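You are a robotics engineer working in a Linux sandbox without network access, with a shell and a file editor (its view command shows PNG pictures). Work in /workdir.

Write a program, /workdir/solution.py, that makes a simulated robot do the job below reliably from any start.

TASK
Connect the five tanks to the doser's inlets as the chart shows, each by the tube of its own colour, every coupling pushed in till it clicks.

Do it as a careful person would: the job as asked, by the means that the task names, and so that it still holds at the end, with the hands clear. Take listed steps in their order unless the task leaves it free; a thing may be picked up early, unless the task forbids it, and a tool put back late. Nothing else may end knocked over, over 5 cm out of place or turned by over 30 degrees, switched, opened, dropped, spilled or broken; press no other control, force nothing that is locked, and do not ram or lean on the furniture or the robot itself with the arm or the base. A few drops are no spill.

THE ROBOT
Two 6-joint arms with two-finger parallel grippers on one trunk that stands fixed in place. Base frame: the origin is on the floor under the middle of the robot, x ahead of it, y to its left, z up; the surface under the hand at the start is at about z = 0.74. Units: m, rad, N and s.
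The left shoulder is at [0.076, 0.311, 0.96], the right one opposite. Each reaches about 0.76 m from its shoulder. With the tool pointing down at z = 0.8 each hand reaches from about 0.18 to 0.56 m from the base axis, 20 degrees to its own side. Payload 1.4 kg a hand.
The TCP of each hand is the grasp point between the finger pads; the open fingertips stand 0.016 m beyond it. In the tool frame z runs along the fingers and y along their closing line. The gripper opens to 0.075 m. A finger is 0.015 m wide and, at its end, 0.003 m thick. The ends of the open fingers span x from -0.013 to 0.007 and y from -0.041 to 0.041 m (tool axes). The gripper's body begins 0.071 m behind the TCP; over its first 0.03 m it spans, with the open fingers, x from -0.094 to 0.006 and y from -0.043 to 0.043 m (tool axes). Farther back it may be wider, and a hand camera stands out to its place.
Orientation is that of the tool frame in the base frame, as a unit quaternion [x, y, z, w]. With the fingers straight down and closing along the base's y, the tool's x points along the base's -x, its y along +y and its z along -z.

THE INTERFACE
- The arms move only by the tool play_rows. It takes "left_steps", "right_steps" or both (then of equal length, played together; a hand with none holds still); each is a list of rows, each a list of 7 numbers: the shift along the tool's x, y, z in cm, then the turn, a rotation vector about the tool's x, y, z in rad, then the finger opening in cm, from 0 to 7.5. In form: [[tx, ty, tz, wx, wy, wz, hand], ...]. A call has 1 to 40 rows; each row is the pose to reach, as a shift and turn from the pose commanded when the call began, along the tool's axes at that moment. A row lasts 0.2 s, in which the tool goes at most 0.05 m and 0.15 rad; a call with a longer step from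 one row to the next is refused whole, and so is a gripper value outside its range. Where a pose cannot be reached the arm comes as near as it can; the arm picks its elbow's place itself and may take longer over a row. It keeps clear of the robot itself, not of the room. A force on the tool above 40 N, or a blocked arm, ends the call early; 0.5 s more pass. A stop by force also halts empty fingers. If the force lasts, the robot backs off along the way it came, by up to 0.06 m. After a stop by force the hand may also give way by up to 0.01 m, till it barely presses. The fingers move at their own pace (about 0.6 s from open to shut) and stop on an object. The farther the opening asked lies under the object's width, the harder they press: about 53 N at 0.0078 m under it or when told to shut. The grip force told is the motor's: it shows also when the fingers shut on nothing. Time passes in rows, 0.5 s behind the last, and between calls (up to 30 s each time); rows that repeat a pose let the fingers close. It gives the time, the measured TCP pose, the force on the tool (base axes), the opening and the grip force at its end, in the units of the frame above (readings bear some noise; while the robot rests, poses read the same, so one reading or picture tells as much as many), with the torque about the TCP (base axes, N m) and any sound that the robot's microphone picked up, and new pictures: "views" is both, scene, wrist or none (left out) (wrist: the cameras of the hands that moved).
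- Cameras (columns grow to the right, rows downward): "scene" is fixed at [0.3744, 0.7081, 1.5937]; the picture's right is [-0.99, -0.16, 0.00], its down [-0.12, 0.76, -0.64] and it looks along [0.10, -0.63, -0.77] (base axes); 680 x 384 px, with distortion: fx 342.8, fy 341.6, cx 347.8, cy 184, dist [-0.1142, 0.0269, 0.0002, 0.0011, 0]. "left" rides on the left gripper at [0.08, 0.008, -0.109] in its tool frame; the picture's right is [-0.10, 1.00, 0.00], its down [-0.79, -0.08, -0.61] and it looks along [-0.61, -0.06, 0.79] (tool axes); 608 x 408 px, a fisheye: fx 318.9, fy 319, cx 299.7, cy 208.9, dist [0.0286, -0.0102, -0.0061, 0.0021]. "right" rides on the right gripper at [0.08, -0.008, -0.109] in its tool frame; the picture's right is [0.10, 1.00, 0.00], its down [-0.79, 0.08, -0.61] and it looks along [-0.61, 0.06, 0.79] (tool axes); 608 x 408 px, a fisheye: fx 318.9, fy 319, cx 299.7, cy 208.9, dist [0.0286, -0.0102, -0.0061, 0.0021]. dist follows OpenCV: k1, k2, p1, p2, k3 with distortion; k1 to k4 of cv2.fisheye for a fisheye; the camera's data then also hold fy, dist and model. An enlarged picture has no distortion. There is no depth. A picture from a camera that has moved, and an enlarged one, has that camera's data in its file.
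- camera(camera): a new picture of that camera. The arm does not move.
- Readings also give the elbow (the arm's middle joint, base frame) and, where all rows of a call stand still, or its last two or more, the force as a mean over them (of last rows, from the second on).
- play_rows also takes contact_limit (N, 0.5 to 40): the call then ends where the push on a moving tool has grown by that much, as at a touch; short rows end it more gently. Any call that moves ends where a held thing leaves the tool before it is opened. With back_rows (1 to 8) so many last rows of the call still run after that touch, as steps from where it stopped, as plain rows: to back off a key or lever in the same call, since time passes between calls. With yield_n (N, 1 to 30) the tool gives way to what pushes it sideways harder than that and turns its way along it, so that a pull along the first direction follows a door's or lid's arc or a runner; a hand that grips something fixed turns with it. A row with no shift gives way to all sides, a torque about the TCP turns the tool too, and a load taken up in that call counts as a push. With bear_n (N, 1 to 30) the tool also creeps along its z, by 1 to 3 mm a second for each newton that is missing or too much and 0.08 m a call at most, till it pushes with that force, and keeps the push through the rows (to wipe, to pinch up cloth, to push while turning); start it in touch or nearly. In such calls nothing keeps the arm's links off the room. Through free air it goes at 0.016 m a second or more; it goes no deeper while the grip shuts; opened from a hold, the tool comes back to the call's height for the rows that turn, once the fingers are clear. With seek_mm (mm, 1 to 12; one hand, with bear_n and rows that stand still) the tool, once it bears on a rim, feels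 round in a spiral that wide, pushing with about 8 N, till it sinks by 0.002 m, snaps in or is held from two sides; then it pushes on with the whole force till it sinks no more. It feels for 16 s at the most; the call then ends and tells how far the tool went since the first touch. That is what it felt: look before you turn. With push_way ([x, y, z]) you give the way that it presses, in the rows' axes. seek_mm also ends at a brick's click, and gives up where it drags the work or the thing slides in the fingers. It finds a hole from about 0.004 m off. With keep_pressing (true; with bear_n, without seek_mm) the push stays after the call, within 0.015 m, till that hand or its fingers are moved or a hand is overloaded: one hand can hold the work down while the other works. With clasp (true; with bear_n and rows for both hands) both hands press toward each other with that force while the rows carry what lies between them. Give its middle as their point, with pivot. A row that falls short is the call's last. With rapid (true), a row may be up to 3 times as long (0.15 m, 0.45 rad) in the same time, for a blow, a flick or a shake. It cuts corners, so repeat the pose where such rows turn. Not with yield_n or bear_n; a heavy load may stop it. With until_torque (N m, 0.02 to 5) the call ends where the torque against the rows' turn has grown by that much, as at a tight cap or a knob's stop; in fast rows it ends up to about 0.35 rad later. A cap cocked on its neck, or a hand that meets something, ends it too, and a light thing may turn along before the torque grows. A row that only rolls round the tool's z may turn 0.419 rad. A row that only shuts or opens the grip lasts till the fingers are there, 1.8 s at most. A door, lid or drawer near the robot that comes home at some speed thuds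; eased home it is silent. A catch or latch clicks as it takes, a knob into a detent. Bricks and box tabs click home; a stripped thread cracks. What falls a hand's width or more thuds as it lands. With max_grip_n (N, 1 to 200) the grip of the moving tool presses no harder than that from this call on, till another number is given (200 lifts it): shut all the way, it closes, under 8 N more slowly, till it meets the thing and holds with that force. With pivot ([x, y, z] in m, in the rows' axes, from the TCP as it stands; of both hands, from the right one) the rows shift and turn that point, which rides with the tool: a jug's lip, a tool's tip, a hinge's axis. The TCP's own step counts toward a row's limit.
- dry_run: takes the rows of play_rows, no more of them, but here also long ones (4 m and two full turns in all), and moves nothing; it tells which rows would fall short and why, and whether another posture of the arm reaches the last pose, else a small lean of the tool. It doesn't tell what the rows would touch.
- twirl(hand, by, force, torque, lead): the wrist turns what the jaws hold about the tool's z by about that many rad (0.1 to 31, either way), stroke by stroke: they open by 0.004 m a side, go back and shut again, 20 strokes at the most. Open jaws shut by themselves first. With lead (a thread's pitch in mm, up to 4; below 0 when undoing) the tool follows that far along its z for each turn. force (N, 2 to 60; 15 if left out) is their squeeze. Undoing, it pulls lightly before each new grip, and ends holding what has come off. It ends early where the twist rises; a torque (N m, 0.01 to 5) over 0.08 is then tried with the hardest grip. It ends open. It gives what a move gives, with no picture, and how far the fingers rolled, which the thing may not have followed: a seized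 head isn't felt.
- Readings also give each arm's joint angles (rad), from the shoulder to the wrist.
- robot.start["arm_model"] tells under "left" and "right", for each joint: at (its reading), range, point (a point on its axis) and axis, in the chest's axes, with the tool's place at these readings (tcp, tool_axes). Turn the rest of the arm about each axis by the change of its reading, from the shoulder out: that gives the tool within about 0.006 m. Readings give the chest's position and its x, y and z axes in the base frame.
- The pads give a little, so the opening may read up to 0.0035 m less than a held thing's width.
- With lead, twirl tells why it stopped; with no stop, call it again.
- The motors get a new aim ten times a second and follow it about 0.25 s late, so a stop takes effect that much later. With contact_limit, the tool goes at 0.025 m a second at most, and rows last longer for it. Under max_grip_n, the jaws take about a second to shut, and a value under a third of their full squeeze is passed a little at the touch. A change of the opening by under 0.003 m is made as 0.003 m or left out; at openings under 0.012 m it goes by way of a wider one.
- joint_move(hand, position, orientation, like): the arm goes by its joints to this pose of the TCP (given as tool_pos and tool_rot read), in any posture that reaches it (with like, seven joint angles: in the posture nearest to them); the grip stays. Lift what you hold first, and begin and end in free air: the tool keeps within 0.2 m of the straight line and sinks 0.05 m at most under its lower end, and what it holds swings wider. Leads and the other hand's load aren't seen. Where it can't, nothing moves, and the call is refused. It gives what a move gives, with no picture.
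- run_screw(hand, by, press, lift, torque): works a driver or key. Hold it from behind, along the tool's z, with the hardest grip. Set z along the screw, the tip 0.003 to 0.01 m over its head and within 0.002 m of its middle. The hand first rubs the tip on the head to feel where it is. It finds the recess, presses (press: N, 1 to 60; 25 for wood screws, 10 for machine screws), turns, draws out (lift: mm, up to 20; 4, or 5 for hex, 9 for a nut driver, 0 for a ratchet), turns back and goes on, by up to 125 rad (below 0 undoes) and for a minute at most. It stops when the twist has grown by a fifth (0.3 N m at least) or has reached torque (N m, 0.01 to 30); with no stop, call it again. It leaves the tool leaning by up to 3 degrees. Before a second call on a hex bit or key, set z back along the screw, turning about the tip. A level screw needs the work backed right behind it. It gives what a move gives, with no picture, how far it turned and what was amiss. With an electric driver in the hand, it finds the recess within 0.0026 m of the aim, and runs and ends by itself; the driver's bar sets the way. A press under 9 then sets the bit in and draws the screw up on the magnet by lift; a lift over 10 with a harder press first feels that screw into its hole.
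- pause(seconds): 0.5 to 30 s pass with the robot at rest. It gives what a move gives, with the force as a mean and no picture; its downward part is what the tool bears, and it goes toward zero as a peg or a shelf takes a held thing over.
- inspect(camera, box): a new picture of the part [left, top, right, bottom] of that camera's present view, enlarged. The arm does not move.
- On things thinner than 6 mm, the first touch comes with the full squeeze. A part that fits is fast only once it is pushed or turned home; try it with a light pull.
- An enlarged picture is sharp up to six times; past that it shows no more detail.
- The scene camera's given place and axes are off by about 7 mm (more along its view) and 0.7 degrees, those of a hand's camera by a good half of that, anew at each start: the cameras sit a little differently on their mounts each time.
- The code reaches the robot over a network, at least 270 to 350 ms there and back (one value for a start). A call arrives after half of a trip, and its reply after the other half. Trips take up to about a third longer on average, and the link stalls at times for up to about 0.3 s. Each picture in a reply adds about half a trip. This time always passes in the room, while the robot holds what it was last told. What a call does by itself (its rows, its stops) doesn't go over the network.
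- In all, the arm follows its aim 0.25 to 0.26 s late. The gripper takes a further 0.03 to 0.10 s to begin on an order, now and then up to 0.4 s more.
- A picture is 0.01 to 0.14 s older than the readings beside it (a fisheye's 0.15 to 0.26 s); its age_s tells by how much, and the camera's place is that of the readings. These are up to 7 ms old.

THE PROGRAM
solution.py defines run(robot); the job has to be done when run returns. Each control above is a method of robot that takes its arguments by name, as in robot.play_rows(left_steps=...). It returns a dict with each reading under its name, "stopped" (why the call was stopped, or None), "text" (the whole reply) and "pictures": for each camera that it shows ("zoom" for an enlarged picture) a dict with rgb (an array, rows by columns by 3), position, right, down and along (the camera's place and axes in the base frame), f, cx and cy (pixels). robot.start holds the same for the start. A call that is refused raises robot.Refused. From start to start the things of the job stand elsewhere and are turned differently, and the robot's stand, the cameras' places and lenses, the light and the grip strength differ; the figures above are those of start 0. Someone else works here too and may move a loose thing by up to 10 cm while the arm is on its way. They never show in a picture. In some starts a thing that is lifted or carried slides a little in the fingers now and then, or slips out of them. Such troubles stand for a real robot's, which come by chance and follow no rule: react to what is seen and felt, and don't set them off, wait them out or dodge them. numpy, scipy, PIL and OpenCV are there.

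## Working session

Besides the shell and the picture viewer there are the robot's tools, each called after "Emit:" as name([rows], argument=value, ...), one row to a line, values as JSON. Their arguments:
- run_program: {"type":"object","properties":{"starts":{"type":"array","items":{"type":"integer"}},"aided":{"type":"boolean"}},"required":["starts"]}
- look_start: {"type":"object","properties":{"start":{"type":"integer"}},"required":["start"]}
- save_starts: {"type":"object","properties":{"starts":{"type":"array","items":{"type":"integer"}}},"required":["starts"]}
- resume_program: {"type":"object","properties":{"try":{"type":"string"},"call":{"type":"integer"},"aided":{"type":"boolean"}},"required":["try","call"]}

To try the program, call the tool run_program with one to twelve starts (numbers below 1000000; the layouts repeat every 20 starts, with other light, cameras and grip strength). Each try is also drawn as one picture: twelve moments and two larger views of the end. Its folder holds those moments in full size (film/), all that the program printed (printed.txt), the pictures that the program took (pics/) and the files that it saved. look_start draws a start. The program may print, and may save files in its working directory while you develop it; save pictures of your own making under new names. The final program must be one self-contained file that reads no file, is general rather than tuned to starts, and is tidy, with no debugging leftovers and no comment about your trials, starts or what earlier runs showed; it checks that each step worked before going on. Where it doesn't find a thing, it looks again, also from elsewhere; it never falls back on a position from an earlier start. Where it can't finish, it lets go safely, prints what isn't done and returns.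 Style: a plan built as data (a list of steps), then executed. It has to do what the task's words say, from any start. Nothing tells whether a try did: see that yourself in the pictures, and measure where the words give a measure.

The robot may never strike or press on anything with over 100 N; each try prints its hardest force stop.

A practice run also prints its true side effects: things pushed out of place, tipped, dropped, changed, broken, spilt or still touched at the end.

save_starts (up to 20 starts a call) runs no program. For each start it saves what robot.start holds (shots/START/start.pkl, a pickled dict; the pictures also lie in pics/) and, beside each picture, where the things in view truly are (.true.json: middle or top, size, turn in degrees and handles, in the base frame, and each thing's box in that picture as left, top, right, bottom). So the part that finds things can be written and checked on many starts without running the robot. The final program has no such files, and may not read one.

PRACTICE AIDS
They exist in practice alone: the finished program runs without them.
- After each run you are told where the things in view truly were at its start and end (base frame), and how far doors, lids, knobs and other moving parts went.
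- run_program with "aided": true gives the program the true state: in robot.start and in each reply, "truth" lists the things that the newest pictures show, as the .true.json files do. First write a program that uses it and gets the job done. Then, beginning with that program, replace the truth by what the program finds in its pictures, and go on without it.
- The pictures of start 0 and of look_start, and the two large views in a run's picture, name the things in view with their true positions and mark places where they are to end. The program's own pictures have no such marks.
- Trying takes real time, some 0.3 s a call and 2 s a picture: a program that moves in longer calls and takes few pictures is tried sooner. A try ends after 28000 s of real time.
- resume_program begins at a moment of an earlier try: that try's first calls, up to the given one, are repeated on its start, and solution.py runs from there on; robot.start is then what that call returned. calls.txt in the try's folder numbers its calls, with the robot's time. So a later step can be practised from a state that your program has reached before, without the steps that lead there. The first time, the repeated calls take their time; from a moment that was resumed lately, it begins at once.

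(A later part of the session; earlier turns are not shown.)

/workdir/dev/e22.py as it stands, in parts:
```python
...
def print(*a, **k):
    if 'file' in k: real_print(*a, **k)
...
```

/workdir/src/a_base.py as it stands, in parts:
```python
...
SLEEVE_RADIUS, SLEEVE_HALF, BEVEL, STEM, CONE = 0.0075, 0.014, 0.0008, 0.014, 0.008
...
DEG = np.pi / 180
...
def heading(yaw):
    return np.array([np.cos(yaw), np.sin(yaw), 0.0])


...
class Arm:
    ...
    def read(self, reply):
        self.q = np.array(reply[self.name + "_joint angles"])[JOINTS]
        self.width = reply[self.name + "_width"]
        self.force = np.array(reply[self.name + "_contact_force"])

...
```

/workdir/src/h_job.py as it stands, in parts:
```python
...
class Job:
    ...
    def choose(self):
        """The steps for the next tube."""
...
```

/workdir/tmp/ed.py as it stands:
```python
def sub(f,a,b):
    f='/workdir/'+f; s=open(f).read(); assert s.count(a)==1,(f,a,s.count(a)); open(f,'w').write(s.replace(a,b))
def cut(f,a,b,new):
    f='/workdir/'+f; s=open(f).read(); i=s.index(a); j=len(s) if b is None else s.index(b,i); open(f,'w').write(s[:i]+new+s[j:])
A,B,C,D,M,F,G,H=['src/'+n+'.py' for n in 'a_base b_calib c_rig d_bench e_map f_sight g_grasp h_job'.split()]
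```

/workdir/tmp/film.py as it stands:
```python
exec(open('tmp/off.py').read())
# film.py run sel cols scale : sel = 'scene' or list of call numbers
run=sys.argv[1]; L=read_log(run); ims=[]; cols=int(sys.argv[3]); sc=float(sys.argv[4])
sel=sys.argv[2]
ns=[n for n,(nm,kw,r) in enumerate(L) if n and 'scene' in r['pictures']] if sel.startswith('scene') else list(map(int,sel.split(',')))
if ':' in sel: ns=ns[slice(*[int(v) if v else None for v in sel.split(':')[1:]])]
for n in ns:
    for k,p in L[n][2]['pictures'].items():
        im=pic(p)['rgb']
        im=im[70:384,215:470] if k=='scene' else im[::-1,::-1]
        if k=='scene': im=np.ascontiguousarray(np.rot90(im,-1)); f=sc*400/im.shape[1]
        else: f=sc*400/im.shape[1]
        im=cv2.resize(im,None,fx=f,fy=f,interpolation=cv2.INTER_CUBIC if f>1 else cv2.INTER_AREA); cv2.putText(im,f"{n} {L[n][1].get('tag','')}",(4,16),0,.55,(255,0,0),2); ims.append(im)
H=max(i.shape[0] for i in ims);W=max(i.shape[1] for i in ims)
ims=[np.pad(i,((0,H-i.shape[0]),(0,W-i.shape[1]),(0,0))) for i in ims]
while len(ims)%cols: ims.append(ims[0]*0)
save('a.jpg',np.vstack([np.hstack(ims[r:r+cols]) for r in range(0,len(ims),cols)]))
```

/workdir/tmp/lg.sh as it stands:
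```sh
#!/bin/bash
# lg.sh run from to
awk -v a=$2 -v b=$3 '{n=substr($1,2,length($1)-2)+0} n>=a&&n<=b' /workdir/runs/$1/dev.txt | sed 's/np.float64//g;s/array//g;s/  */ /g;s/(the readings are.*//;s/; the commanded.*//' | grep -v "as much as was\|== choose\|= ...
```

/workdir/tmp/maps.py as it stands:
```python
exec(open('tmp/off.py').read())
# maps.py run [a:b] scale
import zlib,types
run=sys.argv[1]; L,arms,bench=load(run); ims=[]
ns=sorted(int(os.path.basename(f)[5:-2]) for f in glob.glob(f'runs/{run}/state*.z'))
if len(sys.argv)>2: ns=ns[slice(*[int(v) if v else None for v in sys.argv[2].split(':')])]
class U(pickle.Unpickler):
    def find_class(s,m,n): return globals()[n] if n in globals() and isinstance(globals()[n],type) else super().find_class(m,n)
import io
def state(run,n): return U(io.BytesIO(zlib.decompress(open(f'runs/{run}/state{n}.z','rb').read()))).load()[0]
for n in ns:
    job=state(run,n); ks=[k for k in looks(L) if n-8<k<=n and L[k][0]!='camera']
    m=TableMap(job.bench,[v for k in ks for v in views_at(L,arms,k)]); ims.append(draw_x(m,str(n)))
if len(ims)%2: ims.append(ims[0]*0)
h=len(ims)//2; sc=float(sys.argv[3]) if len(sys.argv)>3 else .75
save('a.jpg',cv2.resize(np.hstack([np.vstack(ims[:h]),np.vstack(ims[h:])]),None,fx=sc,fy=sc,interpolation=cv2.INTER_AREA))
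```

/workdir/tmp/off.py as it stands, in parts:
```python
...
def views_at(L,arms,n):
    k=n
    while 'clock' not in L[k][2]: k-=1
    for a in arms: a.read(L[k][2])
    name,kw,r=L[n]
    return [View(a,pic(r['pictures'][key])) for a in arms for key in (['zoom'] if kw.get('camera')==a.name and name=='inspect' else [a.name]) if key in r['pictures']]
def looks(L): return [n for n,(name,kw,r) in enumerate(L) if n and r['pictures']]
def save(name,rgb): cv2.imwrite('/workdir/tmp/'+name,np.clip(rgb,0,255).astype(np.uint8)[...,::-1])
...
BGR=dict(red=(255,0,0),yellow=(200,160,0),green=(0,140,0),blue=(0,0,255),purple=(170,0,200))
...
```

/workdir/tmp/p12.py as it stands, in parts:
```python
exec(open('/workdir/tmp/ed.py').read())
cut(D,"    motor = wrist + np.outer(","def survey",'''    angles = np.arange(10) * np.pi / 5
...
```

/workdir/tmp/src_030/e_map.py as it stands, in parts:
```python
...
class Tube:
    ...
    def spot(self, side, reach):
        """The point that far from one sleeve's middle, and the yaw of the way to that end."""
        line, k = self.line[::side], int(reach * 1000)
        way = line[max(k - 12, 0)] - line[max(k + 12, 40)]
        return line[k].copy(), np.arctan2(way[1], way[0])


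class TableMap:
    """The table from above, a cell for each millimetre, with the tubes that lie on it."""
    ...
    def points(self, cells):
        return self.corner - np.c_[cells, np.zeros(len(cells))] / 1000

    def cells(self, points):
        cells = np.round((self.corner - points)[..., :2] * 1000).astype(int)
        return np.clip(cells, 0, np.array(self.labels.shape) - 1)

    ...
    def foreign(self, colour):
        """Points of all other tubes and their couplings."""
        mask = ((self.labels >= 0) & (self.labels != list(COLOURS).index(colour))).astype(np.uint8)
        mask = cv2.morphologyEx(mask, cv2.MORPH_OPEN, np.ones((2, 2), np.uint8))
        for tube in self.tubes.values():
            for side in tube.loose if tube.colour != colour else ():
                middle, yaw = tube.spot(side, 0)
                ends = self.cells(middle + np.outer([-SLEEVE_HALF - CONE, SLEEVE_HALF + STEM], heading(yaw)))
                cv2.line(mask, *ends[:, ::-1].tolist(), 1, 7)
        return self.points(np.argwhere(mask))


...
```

Emit:
run_program(starts=[61,63,64,67,75,74])

```text
start 61: the program ran to its end; ended at 102 s after 57 calls; force stops 0; side effects: none; picture: runs/034_start61/film.png
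truly, at the start (base frame, m): green tube middle [0.412, 0.091, 0.75]; green coupling middle [0.446, 0.379, 0.747], turned -174.0 degrees; green coupling middle [0.337, -0.192, 0.747], turned 162.0 degrees; yellow tube middle [0.387, 0.153, 0.744]; yellow coupling middle [0.38, 0.441, 0.752], turned -11.0 degrees; yellow coupling middle [0.406, -0.138, 0.747], turned 0.0 degrees; blue tube middle [0.275, 0.147, 0.743]; blue coupling middle [0.276, 0.441, 0.747], turned 0.0 degrees; blue coupling middle [0.274, -0.146, 0.747], turned 0.0 degrees; red tube middle [0.409, 0.236, 0.744]; red coupling middle [0.431, 0.528, 0.748], turned -10.0 degrees; red coupling middle [0.418, -0.057, 0.747], turned 5.0 degrees; purple tube middle [0.388, 0.318, 0.744]; purple coupling middle [0.373, 0.61, 0.748], turned 1.0 degrees; purple coupling middle [0.436, 0.032, 0.748], turned 20.0 degrees; filter column middle [0.338, -0.629, 0.782], turned -180.0 degrees
truly, at the end (base frame, m): green tube middle [0.412, 0.091, 0.749]; green coupling middle [0.446, 0.38, 0.747], turned -175.0 degrees; green coupling middle [0.337, -0.191, 0.748], turned 162.0 degrees; yellow tube middle [0.412, 0.247, 0.746]; yellow coupling middle [0.396, 0.538, 0.748], turned 5.0 degrees; yellow coupling middle [0.416, -0.045, 0.748], turned 2.0 degrees; blue tube middle [0.275, 0.147, 0.743]; blue coupling middle [0.276, 0.441, 0.747], turned 0.0 degrees; blue coupling middle [0.274, -0.146, 0.747], turned 0.0 degrees; red tube middle [0.413, 0.277, 0.743]; red coupling middle [0.435, 0.567, 0.748], turned -8.0 degrees; red coupling middle [0.432, -0.014, 0.748], turned 7.0 degrees; purple tube middle [0.386, 0.319, 0.744]; purple coupling middle [0.373, 0.61, 0.748], turned 2.0 degrees; purple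 coupling middle [0.438, 0.035, 0.748], turned 18.0 degrees
0 57 sy ^^^^^^^^^^^^^^^^^^^^^^^
  File "solution.py", line 1652, in g
    t = show(r, *a, **k)
  File "solution.py", line 1662, in <lambda>
    spy_on(None, 'sight_sleeve', lambda r, v, c, p, y, s: (v.arm.name[0], r[0] * 1000, round(r[1] / DEG), 'true', tr(c, r[0])))
                                                                                                                  ~~^^^^^^^^^
  File "solution.py", line 1657, in tr
    c = [t for t in getattr(SPY, 'truth', []) if t['name'] == colour + ' coupling']
                    ~~~~~~~^^^^^^^^^^^^^^^^^^
TypeError: 'function' object is not iterable

start 63: the program ran to its end; ended at 55 s after 28 calls; force stops 0; side effects: none; picture: runs/034_start63/film.png
truly, at the start (base frame, m): green tube middle [0.411, -0.051, 0.744]; green coupling middle [0.373, 0.239, 0.747], turned 3.0 degrees; green coupling middle [0.434, -0.34, 0.747], turned -4.0 degrees; yellow tube middle [0.488, 0.04, 0.746]; yellow coupling middle [0.477, 0.332, 0.748], turned 6.0 degrees; yellow coupling middle [0.482, -0.253, 0.748], turned -2.0 degrees; blue tube middle [0.32, 0.04, 0.743]; blue coupling middle [0.318, 0.333, 0.747], turned 0.0 degrees; blue coupling middle [0.322, -0.253, 0.747], turned 0.0 degrees; red tube middle [0.491, 0.164, 0.745]; red coupling middle [0.502, 0.456, 0.748], turned -3.0 degrees; red coupling middle [0.47, -0.127, 0.748], turned -8.0 degrees; purple tube middle [0.424, 0.038, 0.743]; purple coupling middle [0.446, 0.328, 0.747], turned 1.0 degrees; purple coupling middle [0.38, -0.25, 0.747], turned -7.0 degrees
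truly, at the end (base frame, m): green tube middle [0.411, -0.051, 0.744]; green coupling middle [0.373, 0.239, 0.747], turned 3.0 degrees; green coupling middle [0.434, -0.34, 0.747], turned -4.0 degrees; yellow tube middle [0.488, 0.04, 0.746]; yellow coupling middle [0.477, 0.332, 0.748], turned 6.0 degrees; yellow coupling middle [0.482, -0.253, 0.748], turned -2.0 degrees; blue tube middle [0.32, 0.04, 0.743]; blue coupling middle [0.318, 0.333, 0.747], turned 0.0 degrees; blue coupling middle [0.322, -0.253, 0.747], turned 0.0 degrees; red tube middle [0.491, 0.164, 0.745]; red coupling middle [0.502, 0.456, 0.748], turned -3.0 degrees; red coupling middle [0.47, -0.127, 0.748], turned -8.0 degrees; purple tube middle [0.424, 0.038, 0.743]; purple coupling middle [0.446, 0.328, 0.747], turned 1.0 degrees; purple coupling middle [0.38, -0.25, 0.747], turned -7.0 degrees
0 28 ^^^^^^^^^^^^^^^^^^^^^^^
  File "solution.py", line 1652, in g
    t = show(r, *a, **k)
  File "solution.py", line 1662, in <lambda>
    spy_on(None, 'sight_sleeve', lambda r, v, c, p, y, s: (v.arm.name[0], r[0] * 1000, round(r[1] / DEG), 'true', tr(c, r[0])))
                                                                                                                  ~~^^^^^^^^^
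  File "solution.py", line 1657, in tr
    c = [t for t in getattr(SPY, 'truth', []) if t['name'] == colour + ' coupling']
                    ~~~~~~~^^^^^^^^^^^^^^^^^^
TypeError: 'function' object is not iterable

start 64: the program ran to its end; ended at 102 s after 57 calls; force stops 0; side effects: none; picture: runs/034_start64/film.png
truly, at the start (base frame, m): green tube middle [0.428, -0.006, 0.745]; green coupling middle [0.379, 0.283, 0.748], turned 13.0 degrees; green coupling middle [0.45, -0.298, 0.747], turned 0.0 degrees; yellow tube middle [0.459, 0.142, 0.743]; yellow coupling middle [0.46, 0.431, 0.747], turned -12.0 degrees; yellow coupling middle [0.465, -0.15, 0.747], turned -4.0 degrees; blue tube middle [0.45, 0.014, 0.744]; blue coupling middle [0.496, 0.302, 0.747], turned -3.0 degrees; blue coupling middle [0.397, -0.273, 0.747], turned -9.0 degrees; red tube middle [0.395, 0.105, 0.743]; red coupling middle [0.394, 0.398, 0.747], turned 3.0 degrees; red coupling middle [0.402, -0.188, 0.747], turned 1.0 degrees; purple tube middle [0.355, 0.09, 0.743]; purple coupling middle [0.361, 0.383, 0.747], turned -1.0 degrees; purple coupling middle [0.35, -0.203, 0.747], turned -1.0 degrees; filter column middle [0.388, -0.729, 0.782], turned -180.0 degrees
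truly, at the end (base frame, m): green tube middle [0.424, -0.002, 0.745]; green coupling middle [0.38, 0.287, 0.748], turned 12.0 degrees; green coupling middle [0.451, -0.294, 0.747], turned 3.0 degrees; yellow tube middle [0.459, 0.142, 0.743]; yellow coupling middle [0.46, 0.431, 0.748], turned -12.0 degrees; yellow coupling middle [0.465, -0.15, 0.748], turned -4.0 degrees; blue tube middle [0.424, 0.167, 0.743]; blue coupling middle [0.413, 0.46, 0.748], turned 4.0 degrees; blue coupling middle [0.422, -0.125, 0.748], turned -2.0 degrees; red tube middle [0.39, 0.109, 0.743]; red coupling middle [0.394, 0.402, 0.748], turned 2.0 degrees; red coupling middle [0.393, -0.183, 0.747], turned 6.0 degrees; purple tube middle [0.355, 0.09, 0.743]; purple coupling middle [0.361, 0.383, 0.747], turned -1.0 degrees; purple coupling middle [0.35, -0.203, 0.747], turned -1.0 degrees; filter column middle [0.388, -0.729, 0.782], turned -180.0 degrees
0 57 sb ^^^^^^^^^^^^^^^^^^^^^^^
  File "solution.py", line 1652, in g
    t = show(r, *a, **k)
  File "solution.py", line 1662, in <lambda>
    spy_on(None, 'sight_sleeve', lambda r, v, c, p, y, s: (v.arm.name[0], r[0] * 1000, round(r[1] / DEG), 'true', tr(c, r[0])))
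                                                                                                                  ~~^^^^^^^^^
  File "solution.py", line 1657, in tr
    c = [t for t in getattr(SPY, 'truth', []) if t['name'] == colour + ' coupling']
                    ~~~~~~~^^^^^^^^^^^^^^^^^^
TypeError: 'function' object is not iterable

start 67: the program ran to its end; ended at 55 s after 28 calls; force stops 0; side effects: none; picture: runs/034_start67/film.png
truly, at the start (base frame, m): green tube middle [0.375, -0.032, 0.744]; green coupling middle [0.425, 0.256, 0.747], turned -13.0 degrees; green coupling middle [0.339, -0.323, 0.747], turned -8.0 degrees; yellow tube middle [0.436, 0.035, 0.743]; yellow coupling middle [0.446, 0.328, 0.747], turned -2.0 degrees; yellow coupling middle [0.429, -0.257, 0.747], turned -1.0 degrees; blue tube middle [0.266, 0.025, 0.743]; blue coupling middle [0.259, 0.318, 0.747], turned 1.0 degrees; blue coupling middle [0.272, -0.268, 0.747], turned 1.0 degrees; red tube middle [0.4, 0.169, 0.744]; red coupling middle [0.46, 0.456, 0.747], turned -11.0 degrees; red coupling middle [0.337, -0.117, 0.747], turned -17.0 degrees; purple tube middle [0.322, 0.07, 0.743]; purple coupling middle [0.34, 0.363, 0.747], turned -3.0 degrees; purple coupling middle [0.306, -0.222, 0.747], turned -3.0 degrees
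truly, at the end (base frame, m): green tube middle [0.375, -0.032, 0.744]; green coupling middle [0.425, 0.256, 0.747], turned -13.0 degrees; green coupling middle [0.339, -0.323, 0.747], turned -8.0 degrees; yellow tube middle [0.436, 0.035, 0.743]; yellow coupling middle [0.446, 0.328, 0.747], turned -2.0 degrees; yellow coupling middle [0.429, -0.257, 0.747], turned -1.0 degrees; blue tube middle [0.266, 0.025, 0.743]; blue coupling middle [0.259, 0.318, 0.747], turned 1.0 degrees; blue coupling middle [0.272, -0.268, 0.747], turned 1.0 degrees; red tube middle [0.4, 0.169, 0.744]; red coupling middle [0.46, 0.456, 0.747], turned -11.0 degrees; red coupling middle [0.337, -0.117, 0.747], turned -17.0 degrees; purple tube middle [0.322, 0.07, 0.743]; purple coupling middle [0.34, 0.363, 0.747], turned -3.0 degrees; purple coupling middle [0.306, -0.222, 0.747], turned -3.0 degrees
0 28 ^^^^^^^^^^^^^^^^^^^^^^^
  File "solution.py", line 1652, in g
    t = show(r, *a, **k)
  File "solution.py", line 1662, in <lambda>
    spy_on(None, 'sight_sleeve', lambda r, v, c, p, y, s: (v.arm.name[0], r[0] * 1000, round(r[1] / DEG), 'true', tr(c, r[0])))
                                                                                                                  ~~^^^^^^^^^
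  File "solution.py", line 1657, in tr
    c = [t for t in getattr(SPY, 'truth', []) if t['name'] == colour + ' coupling']
                    ~~~~~~~^^^^^^^^^^^^^^^^^^
TypeError: 'function' object is not iterable

start 75: the program ran to its end; ended at 53 s after 28 calls; force stops 0; side effects: none; picture: runs/034_start75/film.png
truly, at the start (base frame, m): green tube middle [0.416, 0.171, 0.745]; green coupling middle [0.389, 0.462, 0.747], turned 9.0 degrees; green coupling middle [0.403, -0.12, 0.748], turned -7.0 degrees; yellow tube middle [0.402, 0.063, 0.747]; yellow coupling middle [0.423, 0.353, 0.747], turned 1.0 degrees; yellow coupling middle [0.337, -0.22, 0.747], turned -17.0 degrees; blue tube middle [0.319, 0.147, 0.743]; blue coupling middle [0.323, 0.44, 0.747], turned -1.0 degrees; blue coupling middle [0.314, -0.146, 0.747], turned -1.0 degrees; red tube middle [0.441, 0.232, 0.743]; red coupling middle [0.458, 0.524, 0.747], turned -4.0 degrees; red coupling middle [0.421, -0.06, 0.747], turned -3.0 degrees; purple tube middle [0.362, 0.254, 0.743]; purple coupling middle [0.359, 0.547, 0.747], turned 1.0 degrees; purple coupling middle [0.361, -0.04, 0.747], turned -2.0 degrees; filter column middle [0.388, -0.629, 0.782], turned -180.0 degrees
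truly, at the end (base frame, m): green tube middle [0.416, 0.171, 0.745]; green coupling middle [0.389, 0.462, 0.747], turned 9.0 degrees; green coupling middle [0.403, -0.12, 0.748], turned -7.0 degrees; yellow tube middle [0.402, 0.063, 0.747]; yellow coupling middle [0.423, 0.353, 0.747], turned 1.0 degrees; yellow coupling middle [0.337, -0.22, 0.747], turned -17.0 degrees; blue tube middle [0.319, 0.147, 0.743]; blue coupling middle [0.323, 0.44, 0.747], turned -1.0 degrees; blue coupling middle [0.314, -0.146, 0.747], turned -1.0 degrees; red tube middle [0.441, 0.232, 0.743]; red coupling middle [0.458, 0.524, 0.747], turned -4.0 degrees; red coupling middle [0.421, -0.06, 0.747], turned -3.0 degrees; purple tube middle [0.362, 0.254, 0.743]; purple coupling middle [0.359, 0.547, 0.747], turned 1.0 degrees; purple coupling middle [0.361, -0.04, 0.747], turned -2.0 degrees
0 28 ^^^^^^^^^^^^^^^^^^^^^^^
  File "solution.py", line 1652, in g
    t = show(r, *a, **k)
  File "solution.py", line 1662, in <lambda>
    spy_on(None, 'sight_sleeve', lambda r, v, c, p, y, s: (v.arm.name[0], r[0] * 1000, round(r[1] / DEG), 'true', tr(c, r[0])))
                                                                                                                  ~~^^^^^^^^^
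  File "solution.py", line 1657, in tr
    c = [t for t in getattr(SPY, 'truth', []) if t['name'] == colour + ' coupling']
                    ~~~~~~~^^^^^^^^^^^^^^^^^^
TypeError: 'function' object is not iterable

start 74: the program ran to its end; ended at 111 s after 61 calls; force stops 0; side effects: none; picture: runs/034_start74/film.png
truly, at the start (base frame, m): green tube middle [0.429, -0.082, 0.744]; green coupling middle [0.487, 0.205, 0.748], turned -15.0 degrees; green coupling middle [0.381, -0.371, 0.748], turned -9.0 degrees; yellow tube middle [0.479, 0.057, 0.743]; yellow coupling middle [0.473, 0.35, 0.747], turned 3.0 degrees; yellow coupling middle [0.482, -0.236, 0.747], turned 1.0 degrees; blue tube middle [0.379, -0.001, 0.744]; blue coupling middle [0.406, 0.289, 0.747], turned -1.0 degrees; blue coupling middle [0.358, -0.292, 0.747], turned 6.0 degrees; red tube middle [0.397, 0.06, 0.743]; red coupling middle [0.392, 0.353, 0.747], turned 0.0 degrees; red coupling middle [0.415, -0.233, 0.748], turned 4.0 degrees; purple tube middle [0.46, 0.142, 0.743]; purple coupling middle [0.458, 0.435, 0.747], turned 0.0 degrees; purple coupling middle [0.464, -0.151, 0.747], turned 1.0 degrees; filter column middle [0.388, -0.779, 0.782], turned -180.0 degrees
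truly, at the end (base frame, m): green tube middle [0.414, 0.03, 0.746]; green coupling middle [0.443, 0.32, 0.748], turned -11.0 degrees; green coupling middle [0.391, -0.261, 0.748], turned -5.0 degrees; yellow tube middle [0.479, 0.057, 0.743]; yellow coupling middle [0.473, 0.35, 0.748], turned 3.0 degrees; yellow coupling middle [0.482, -0.236, 0.747], turned 1.0 degrees; blue tube middle [0.379, -0.001, 0.744]; blue coupling middle [0.407, 0.289, 0.748], turned -1.0 degrees; blue coupling middle [0.358, -0.292, 0.747], turned 6.0 degrees; red tube middle [0.399, 0.06, 0.744]; red coupling middle [0.392, 0.353, 0.748], turned 0.0 degrees; red coupling middle [0.418, -0.232, 0.748], turned 3.0 degrees; purple tube middle [0.436, 0.256, 0.743]; purple coupling middle [0.468, 0.546, 0.748], turned -10.0 degrees; purple coupling middle [0.45, -0.036, 0.748], turned 5.0 degrees
0 61 sg ^^^^^^^^^^^^^^^^^^^^^^^
  File "solution.py", line 1652, in g
    t = show(r, *a, **k)
  File "solution.py", line 1662, in <lambda>
    spy_on(None, 'sight_sleeve', lambda r, v, c, p, y, s: (v.arm.name[0], r[0] * 1000, round(r[1] / DEG), 'true', tr(c, r[0])))
                                                                                                                  ~~^^^^^^^^^
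  File "solution.py", line 1657, in tr
    c = [t for t in getattr(SPY, 'truth', []) if t['name'] == colour + ' coupling']
                    ~~~~~~~^^^^^^^^^^^^^^^^^^
TypeError: 'function' object is not iterable
```

```bash
cd /workdir && sed -i "s/getattr(SPY, 'truth', \[\])/SPY.__dict__.get('truth', [])/" dev/wrap.py && bash tmp/lg.sh 034_start74 20 61 170; python tmp/maps.py 034_start74 : 0.62; cp tmp/a.jpg tmp/b.jpg; python tmp/film.py 034_start74 29,32,39,48 4 0.78; python - <<'E'
import cv2,numpy as np
a,b=cv2.imread('/workdir/tmp/a.jpg'),cv2.imread('/workdir/tmp/b.jpg'); W=max(a.shape[1],b.shape[1])
cv2.imwrite('/workdir/tmp/a.jpg',np.vstack([np.pad(i,((0,0),(0,W-i.shape[1]),(0,0))) for i in (b,a)]))
E
```

```text
[25] plan_shift 41.0 [] ['green [472 102] yaw 83 reach 11 F t0 l10 o14 c3.5'] [431.9 319.1] 90
[25] == take
[28] sight_tube l [-2.2 0.3 0. ] 1
[32] sight_tube l [-0.7 0.1 0. ] 1
[38] grip [('l', 0.0043, ([470.5, 102.6, 754.9]), 0)]
[41] == shift
[58] plan_shift 79.7 [('green', 10)] ['red [ 426 -230] yaw -85 reach 0 t0 l0 o24 c0.0'] [ 383.6 -233.4] -94
[58] == take
```

View /workdir/tmp/a.jpg

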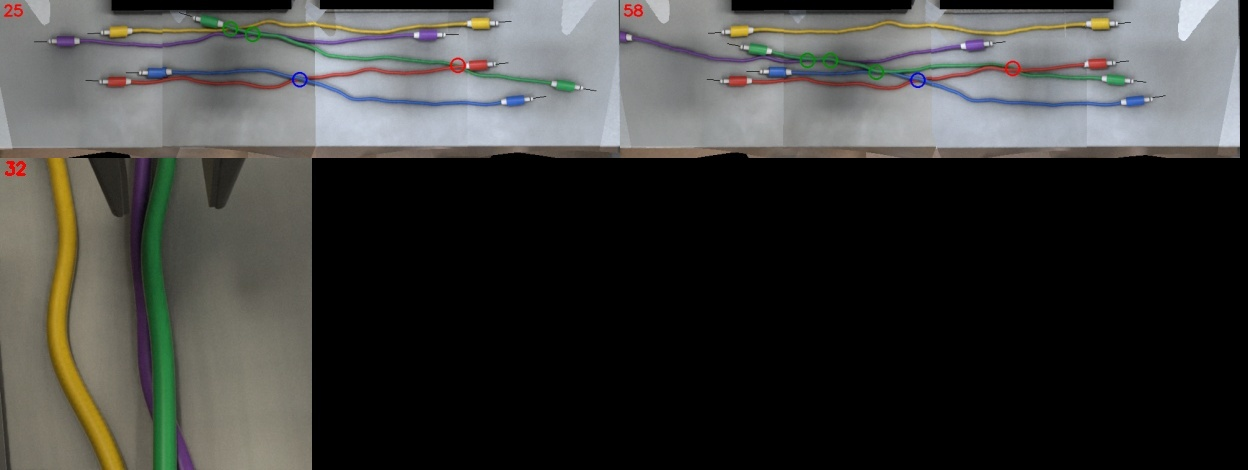

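```bash
cd /workdir && cat runs/0[23]*/dev.txt | grep " grip " | grep -o "0\.00[0-9]*,\|0\.01[0-9]*," | sort | uniq -c | tr '\n' ' '; grep -H " grip .*0\.00\(39\|[4-9]\)" runs/0[23]*/dev.txt | cut -c1-90; python - <<'E'
exec(open('/workdir/tmp/ed.py').read())
cut(M,'        for tube in self.tubes.values():\n            for side in tube.loose if','        return self.points(np.argwhere(mask))','''        for tube in (tube for tube in self.tubes.values() if tube.colour != colour):
            mask[tuple(self.cells(tube.line).T)] = 1
            for side in tube.loose:
                middle, yaw = tube.spot(side, 0)
                ends = self.cells(middle + np.outer([-SLEEVE_HALF - CONE, SLEEVE_HALF + STEM], heading(yaw)))
                cv2.line(mask, *ends[:, ::-1].tolist(), 1, 7)
''')
E
cat > tmp/w11.py <<'E'
exec(open('tmp/maps.py').read().split("if len(sys.argv)>2")[0]+'\n'+'class U'+open('tmp/maps.py').read().split('class U')[1].split('for n in ns')[0])
# w11.py run n : replan at a saved state
n=int(sys.argv[2]); job=state(run,n); ks=[k for k in looks(L) if n-11<k<=n and L[k][0]!='camera']
m=TableMap(job.bench,[v for k in ks for v in views_at(L,arms,k)]); job.table=m
st=job.choose(); im=np.clip(m.rgb*1.15,0,255).astype(np.uint8).copy()
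for t in m.tubes.values():
    for c in m.cells(t.line)[::5]: im[c[0],c[1]]=BGR[t.colour]
for a,g in st[0][1].items():
    print(st[1][0],a.name,g.colour,g.point*1000,g.reach,g.cost,g.lean/DEG,st[1][2:]); cv2.drawMarker(im,m.cells(g.point)[::-1].tolist(),(255,255,255),0,14,1)
save('a.jpg',im[60:])
E
python tmp/w11.py 034_start74 25
```

```text
      1 0.0027,       2 0.0029,       2 0.003,      13 0.0031,       6 0.0032,       7 0.0033,      22 0.0034,       7 0.0035,       8 0.0036,       3 0.0037,       2 0.0038,       2 0.0039,       5 0.004,       2 0.0041,       3 0.0042,       4 0.0043,       1 0.0044,       1 0.0119,       1 0.0121,       1 0.0126,       1 0.0129,       3 0.013,       4 0.0131,     110 0.0132,     156 0.0133,     139 0.0134,     143 0.0135,      79 0.0136,      54 0.0137,      53 0.0138,      13 0.0139, runs/024_start14/dev.txt:[36] grip [('l', 0.0042, array([470.1, 106.7, 754.5]), np.float64
runs/025_start14/dev.txt:[35] grip [('l', 0.0042, array([470.4,  97.9, 757.4]), np.float64
runs/026_start2/dev.txt:[627] grip [('l', 0.0044, array([331.9, 337. , 758.2]), 0), ('r', 
runs/026_start6/dev.txt:[67] grip [('r', 0.004, array([417.2, -28.7, 757.5]), 0)]
runs/028_start1/dev.txt:[66] grip [('l', 0.0043, array([381.6, 327.6, 757.1]), 0)]
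runs/028_start1/dev.txt:[95] grip [('l', 0.004, array([403.4, 422.8, 756.5]), 0)]
runs/028_start3/dev.txt:[489] grip [('l', 0.0043, array([372.5, 231.6, 759.6]), 0)]
runs/028_start7/dev.txt:[131] grip [('l', 0.0041, array([424.4, 126.1, 756. ]), 0)]
runs/028_start8/dev.txt:[35] grip [('l', 0.0042, array([421. ,  58.8, 757. ]), 0)]
runs/029_start27/dev.txt:[131] grip [('l', 0.004, array([421.2, 133. , 757.4]), 0)]
runs/029_start35/dev.txt:[282] grip [('l', 0.0133, array([372.7, 450.4, 756.8]), 46), ('r'
runs/029_start36/dev.txt:[67] grip [('l', 0.0041, array([464.8, 167.7, 756.4]), 0)]
runs/029_start38/dev.txt:[37] grip [('r', 0.0039, array([470.8, -69.6, 757.4]), 0)]
runs/030_start47/dev.txt:[132] grip [('l', 0.0039, array([421.2, 129.7, 756.1]), 0)]
runs/030_start53/dev.txt:[312] grip [('l', 0.004, array([348.3,  91.1, 755.6]), 0)]
runs/030_start54/dev.txt:[35] grip [('l', 0.0043, array([467.9,  99.5, 757.8]), 0)]
runs/034_start74/dev.txt:[38] grip [('l', 0.0043, array([470.5, 102.6, 754.9]), 0)]
shift left green [440.    8.1 742.5] 0.20500000000000004 4.5708268600171795 0.0 (array([0.4, 0.3, 0.7]), np.float64(1.53588974175501), np.float64(0.12175000000000001))
```

```bash
cd /workdir && ls && wc -l src/*.py && cat mk.sh && cat dev/e22.py dev/wrap.py
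```

```text
__pycache__
dev
mk.sh
pics
runs
shots
solution.py
src
start0
tmp
  300 src/a_base.py
  164 src/b_calib.py
  134 src/c_rig.py
  108 src/d_bench.py
   52 src/d_chart.py
  118 src/e_map.py
  175 src/f_sight.py
  118 src/g_grasp.py
   72 src/g_order.py
  361 src/h_job.py
   14 src/i_run.py
 1616 total
#!/bin/bash
# build solution.py from src, with optional dev files appended
cd /workdir; cat src/*.py "$@" > solution.py; python -m py_compile solution.py && echo built

_thrust = Job.thrust
def thrust(job, arm, *a):
    job.up = 0.15 * ((len(job.bench.connected) + int(SPY.start['right_tool_pos'][0] * 1e4)) % 2); say('up', job.up)
    try: return _thrust(job, arm, *a)
    finally: job.up = 0
Job.thrust = thrust
STORY = []
STEPS = 'find_sockets read_chart map_table choose take shift lay lift regrasp present plug check_couplings push_home park'.split()
DEPTH = [0]
def stepper(name):
    f = getattr(Job, name)
    def g(job, *a, **k):
        if DEPTH[0]: return f(job, *a, **k)
        DEPTH[0] += 1; say('==', name)
        try: r = f(job, *a, **k)
        except Trouble as e:
            say('END', e); STORY.append(f'[{SPY.n} {name}: {str(e)[:60]}]'); shot('end'); raise
        finally: DEPTH[0] -= 1
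        if name == 'map_table': snapshot(job)
        elif name != 'choose' and job.table: shot(name)
        if name == 'shift': STORY.append('s' + job.shifted[-1][1][0])
        if name == 'plug': STORY.append('P')
        if name == 'push_home': STORY.append('H')
        if name == 'lay': STORY.append('L')
        if name == 'lift': STORY.append(job.holding[0].held.colour[0])
        STORY.job = job
        return r
    setattr(Job, name, g)
class Story(list): job = None
STORY = Story()
for n in STEPS: stepper(n)
real_run, real_print = run, print
def print(*a, **k):
    if 'file' in k: real_print(*a, **k)
def run(robot):
    global SPY
    SPY = Spy(robot)
    try: real_run(SPY)
    except Exception: STORY.append(traceback.format_exc()[-600:])
    real_print(len(STORY.job.bench.connected) if STORY.job else None, SPY.n, *STORY)


# ======== DEV WRAPPER
import pickle, time, traceback
np.set_printoptions(precision=1, suppress=True, linewidth=220)
class Spy:
    def __init__(s, robot):
        s.r = robot; s.start = robot.start; s.Refused = robot.Refused; s.n = 0; s.last = robot.start
        s.f = open('log.pkl', 'wb'); s.put('start', {}, robot.start)
    def put(s, name, kw, r):
        r = dict(r); r['pictures'] = {k: dict(p, rgb=cv2.imencode('.jpg', p['rgb'], [cv2.IMWRITE_JPEG_QUALITY, 97, cv2.IMWRITE_JPEG_SAMPLING_FACTOR, cv2.IMWRITE_JPEG_SAMPLING_FACTOR_444])[1]) for k, p in r.get('pictures', {}).items()}
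        pickle.dump((name, kw, r), s.f); s.f.flush()
    def __getattr__(s, name):
        def f(**kw):
            r = getattr(s.r, name)(**kw); s.n += 1; s.put(name, kw, r)
            if 'clock' in r: s.last = r
            if r.get('truth'): s.truth = r['truth']
            odd = [l[:170] for l in r['text'].split('\n') if not l.startswith(('left_', 'right_', 'left joints', 'right joints', 'chest', 'clock', 'stops so')) and 'of its own' not in l]
            odd = [l.replace('approached as far as the arm can', '').replace('(1 is at the shoulder)', '') for l in odd if 'as much as was asked' not in l]
            if odd: say('!!', odd)
            return r
        return f
LOG = open('dev.txt', 'w')
def say(*a):
    print(f'[{SPY.n}]', *a, file=LOG, flush=True)
def keep(tag, obj):
    pickle.dump(obj, open(f'{tag}.pkl', 'wb'))
import os
ARGS = []
def spy_on(owner, name, show):
    f = getattr(owner, name) if owner else globals()[name]
    def g(*a, **k):
        if name.startswith('sight_s') or name.startswith('sight_t'): ARGS.append((name, SPY.n, copy.deepcopy(a[1:]))); keep('args', ARGS)
        try: r = f(*a, **k)
        except Trouble as e:
            say(name, 'TROUBLE', e); raise
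        t = show(r, *a, **k)
        if t is not None: say(name, *t)
        return r
    setattr(owner, name, g) if owner else globals().__setitem__(name, g)
def tr(colour, near):
    c = [t for t in SPY.__dict__.get('truth', []) if t['name'] == colour + ' coupling']
    if not c: return None
    t = min(c, key=lambda t: np.linalg.norm(np.array(t['centre']) - near))
    return (np.array(t['centre']) * 1000).astype(int).tolist(), t['yaw'], t['tilt']
def gs(g): return f'{g.colour} {(g.point[:2]*1000).astype(int)} yaw {g.yaw/DEG:.0f} reach {g.reach*100:.0f} {"F" if g.flipped else ""} t{g.tilt/DEG:.0f} l{g.lean/DEG:.0f} o{g.opening*1000:.0f} c{g.cost:.1f}'
spy_on(None, 'sight_sleeve', lambda r, v, c, p, y, s: (v.arm.name[0], r[0] * 1000, round(r[1] / DEG), 'true', tr(c, r[0])))
spy_on(None, 'sight_tube', lambda r, v, c, p, y, s: (v.arm.name[0], (r[0] - p) * 1000, round((r[1] - y) / DEG)))
spy_on(None, 'sight_held', lambda r, v, c: (r[0] * 1000, 'tilt %.1f yaw %.1f' % (np.arctan2(r[1][2], -r[1][0]) / DEG, r[1][1] / DEG), 'at', (v.tcp + v.tool @ (r[0] + 0.003 * r[1])) * 1000, 'true', tr(c, v.tcp)))
spy_on(None, 'sight_hole', lambda r, v, row, s: (r if r is None else r * 1000, (r is not None) and (r - s) * 1000))
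spy_on(None, 'sight_gap', lambda r, v, c, row, s: (c, row.kind, r and round(r * 1000, 1), tr(c, s)))
spy_on(None, 'resting_place', lambda r, a, t: (gs(r[1]),))
spy_on(Job, 'plan_connection', lambda r, j, e: ([gs(g) for g in r[0][1].values()], ' '.join(u[0] + l[0] for u, l, _ in j.table.covers)))
spy_on(Job, 'plan_shift', lambda r, j, c, h: (round(c, 1), [(k, round(v)) for k, _, v in h], [gs(g) for g in r[0][1].values()], r[1][2][:2] * 1000, round(r[1][3] / DEG)) if r else (round(c, 1), [(k, round(v)) for k, _, v in h]))
spy_on(None, 'laying_place', lambda r, a, t: (r * 1000,))
spy_on(Rig, 'grip', lambda r, rig, o: ([(a.name[0], a.width, a.pose()[:3] * 1000, int(a.pose()[4] / DEG)) for a in o],) if 0.0 in o.values() else None)
spy_on(Job, 'press', lambda r, j, a, tip, p, t, F, af: (max(F), r, round(t / DEG), 'aim', p * 1000, 'at', a.locate(tip) * 1000, a.force))
def save_cal(j):
    keep('cal', ([a.error for a in j.arms], {k: r.values for k, r in j.bench.rows.items()}, [a.balance for a in j.arms], [a.hidden for a in j.arms]))
    say([r.values * [1000, 1000, 1000, 57.3] for r in j.bench.rows.values()])
    for a in j.arms: say(a.error * np.r_[[57.3] * 6, [1000] * 3, 57.3, 57.3, [1000] * 3, [57.3] * 3])
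spy_on(Job, 'find_sockets', lambda r, j: save_cal(j))
def shot(tag=''):
    r = SPY.r.camera(camera='scene'); SPY.n += 1; SPY.put('camera', {'tag': tag}, r)
import sys, types, zlib, copy
def register():
    m = types.ModuleType(__name__); m.__dict__.update(globals()); sys.modules[__name__] = m
def snapshot(job, extra=None):
    register(); r = job.rig.robot; job.rig.robot = None; rgb = job.table and job.table.rgb
    if job.table: job.table.rgb = None
    for a in job.arms: a.lens = dict(a.lens, rgb=np.zeros_like(a.lens['rgb']))
    open(f'state{SPY.n}.z', 'wb').write(zlib.compress(pickle.dumps((job, extra)), 1))
    job.rig.robot = r
    if job.table: job.table.rgb = rgb
def restore(run, n):
    register(); job, extra = pickle.loads(zlib.decompress(open(f'/workdir/runs/{run}/state{n}.z', 'rb').read()))
    job.rig.robot = SPY; SPY.n = n; save_cal(job)
    return job, extra
```

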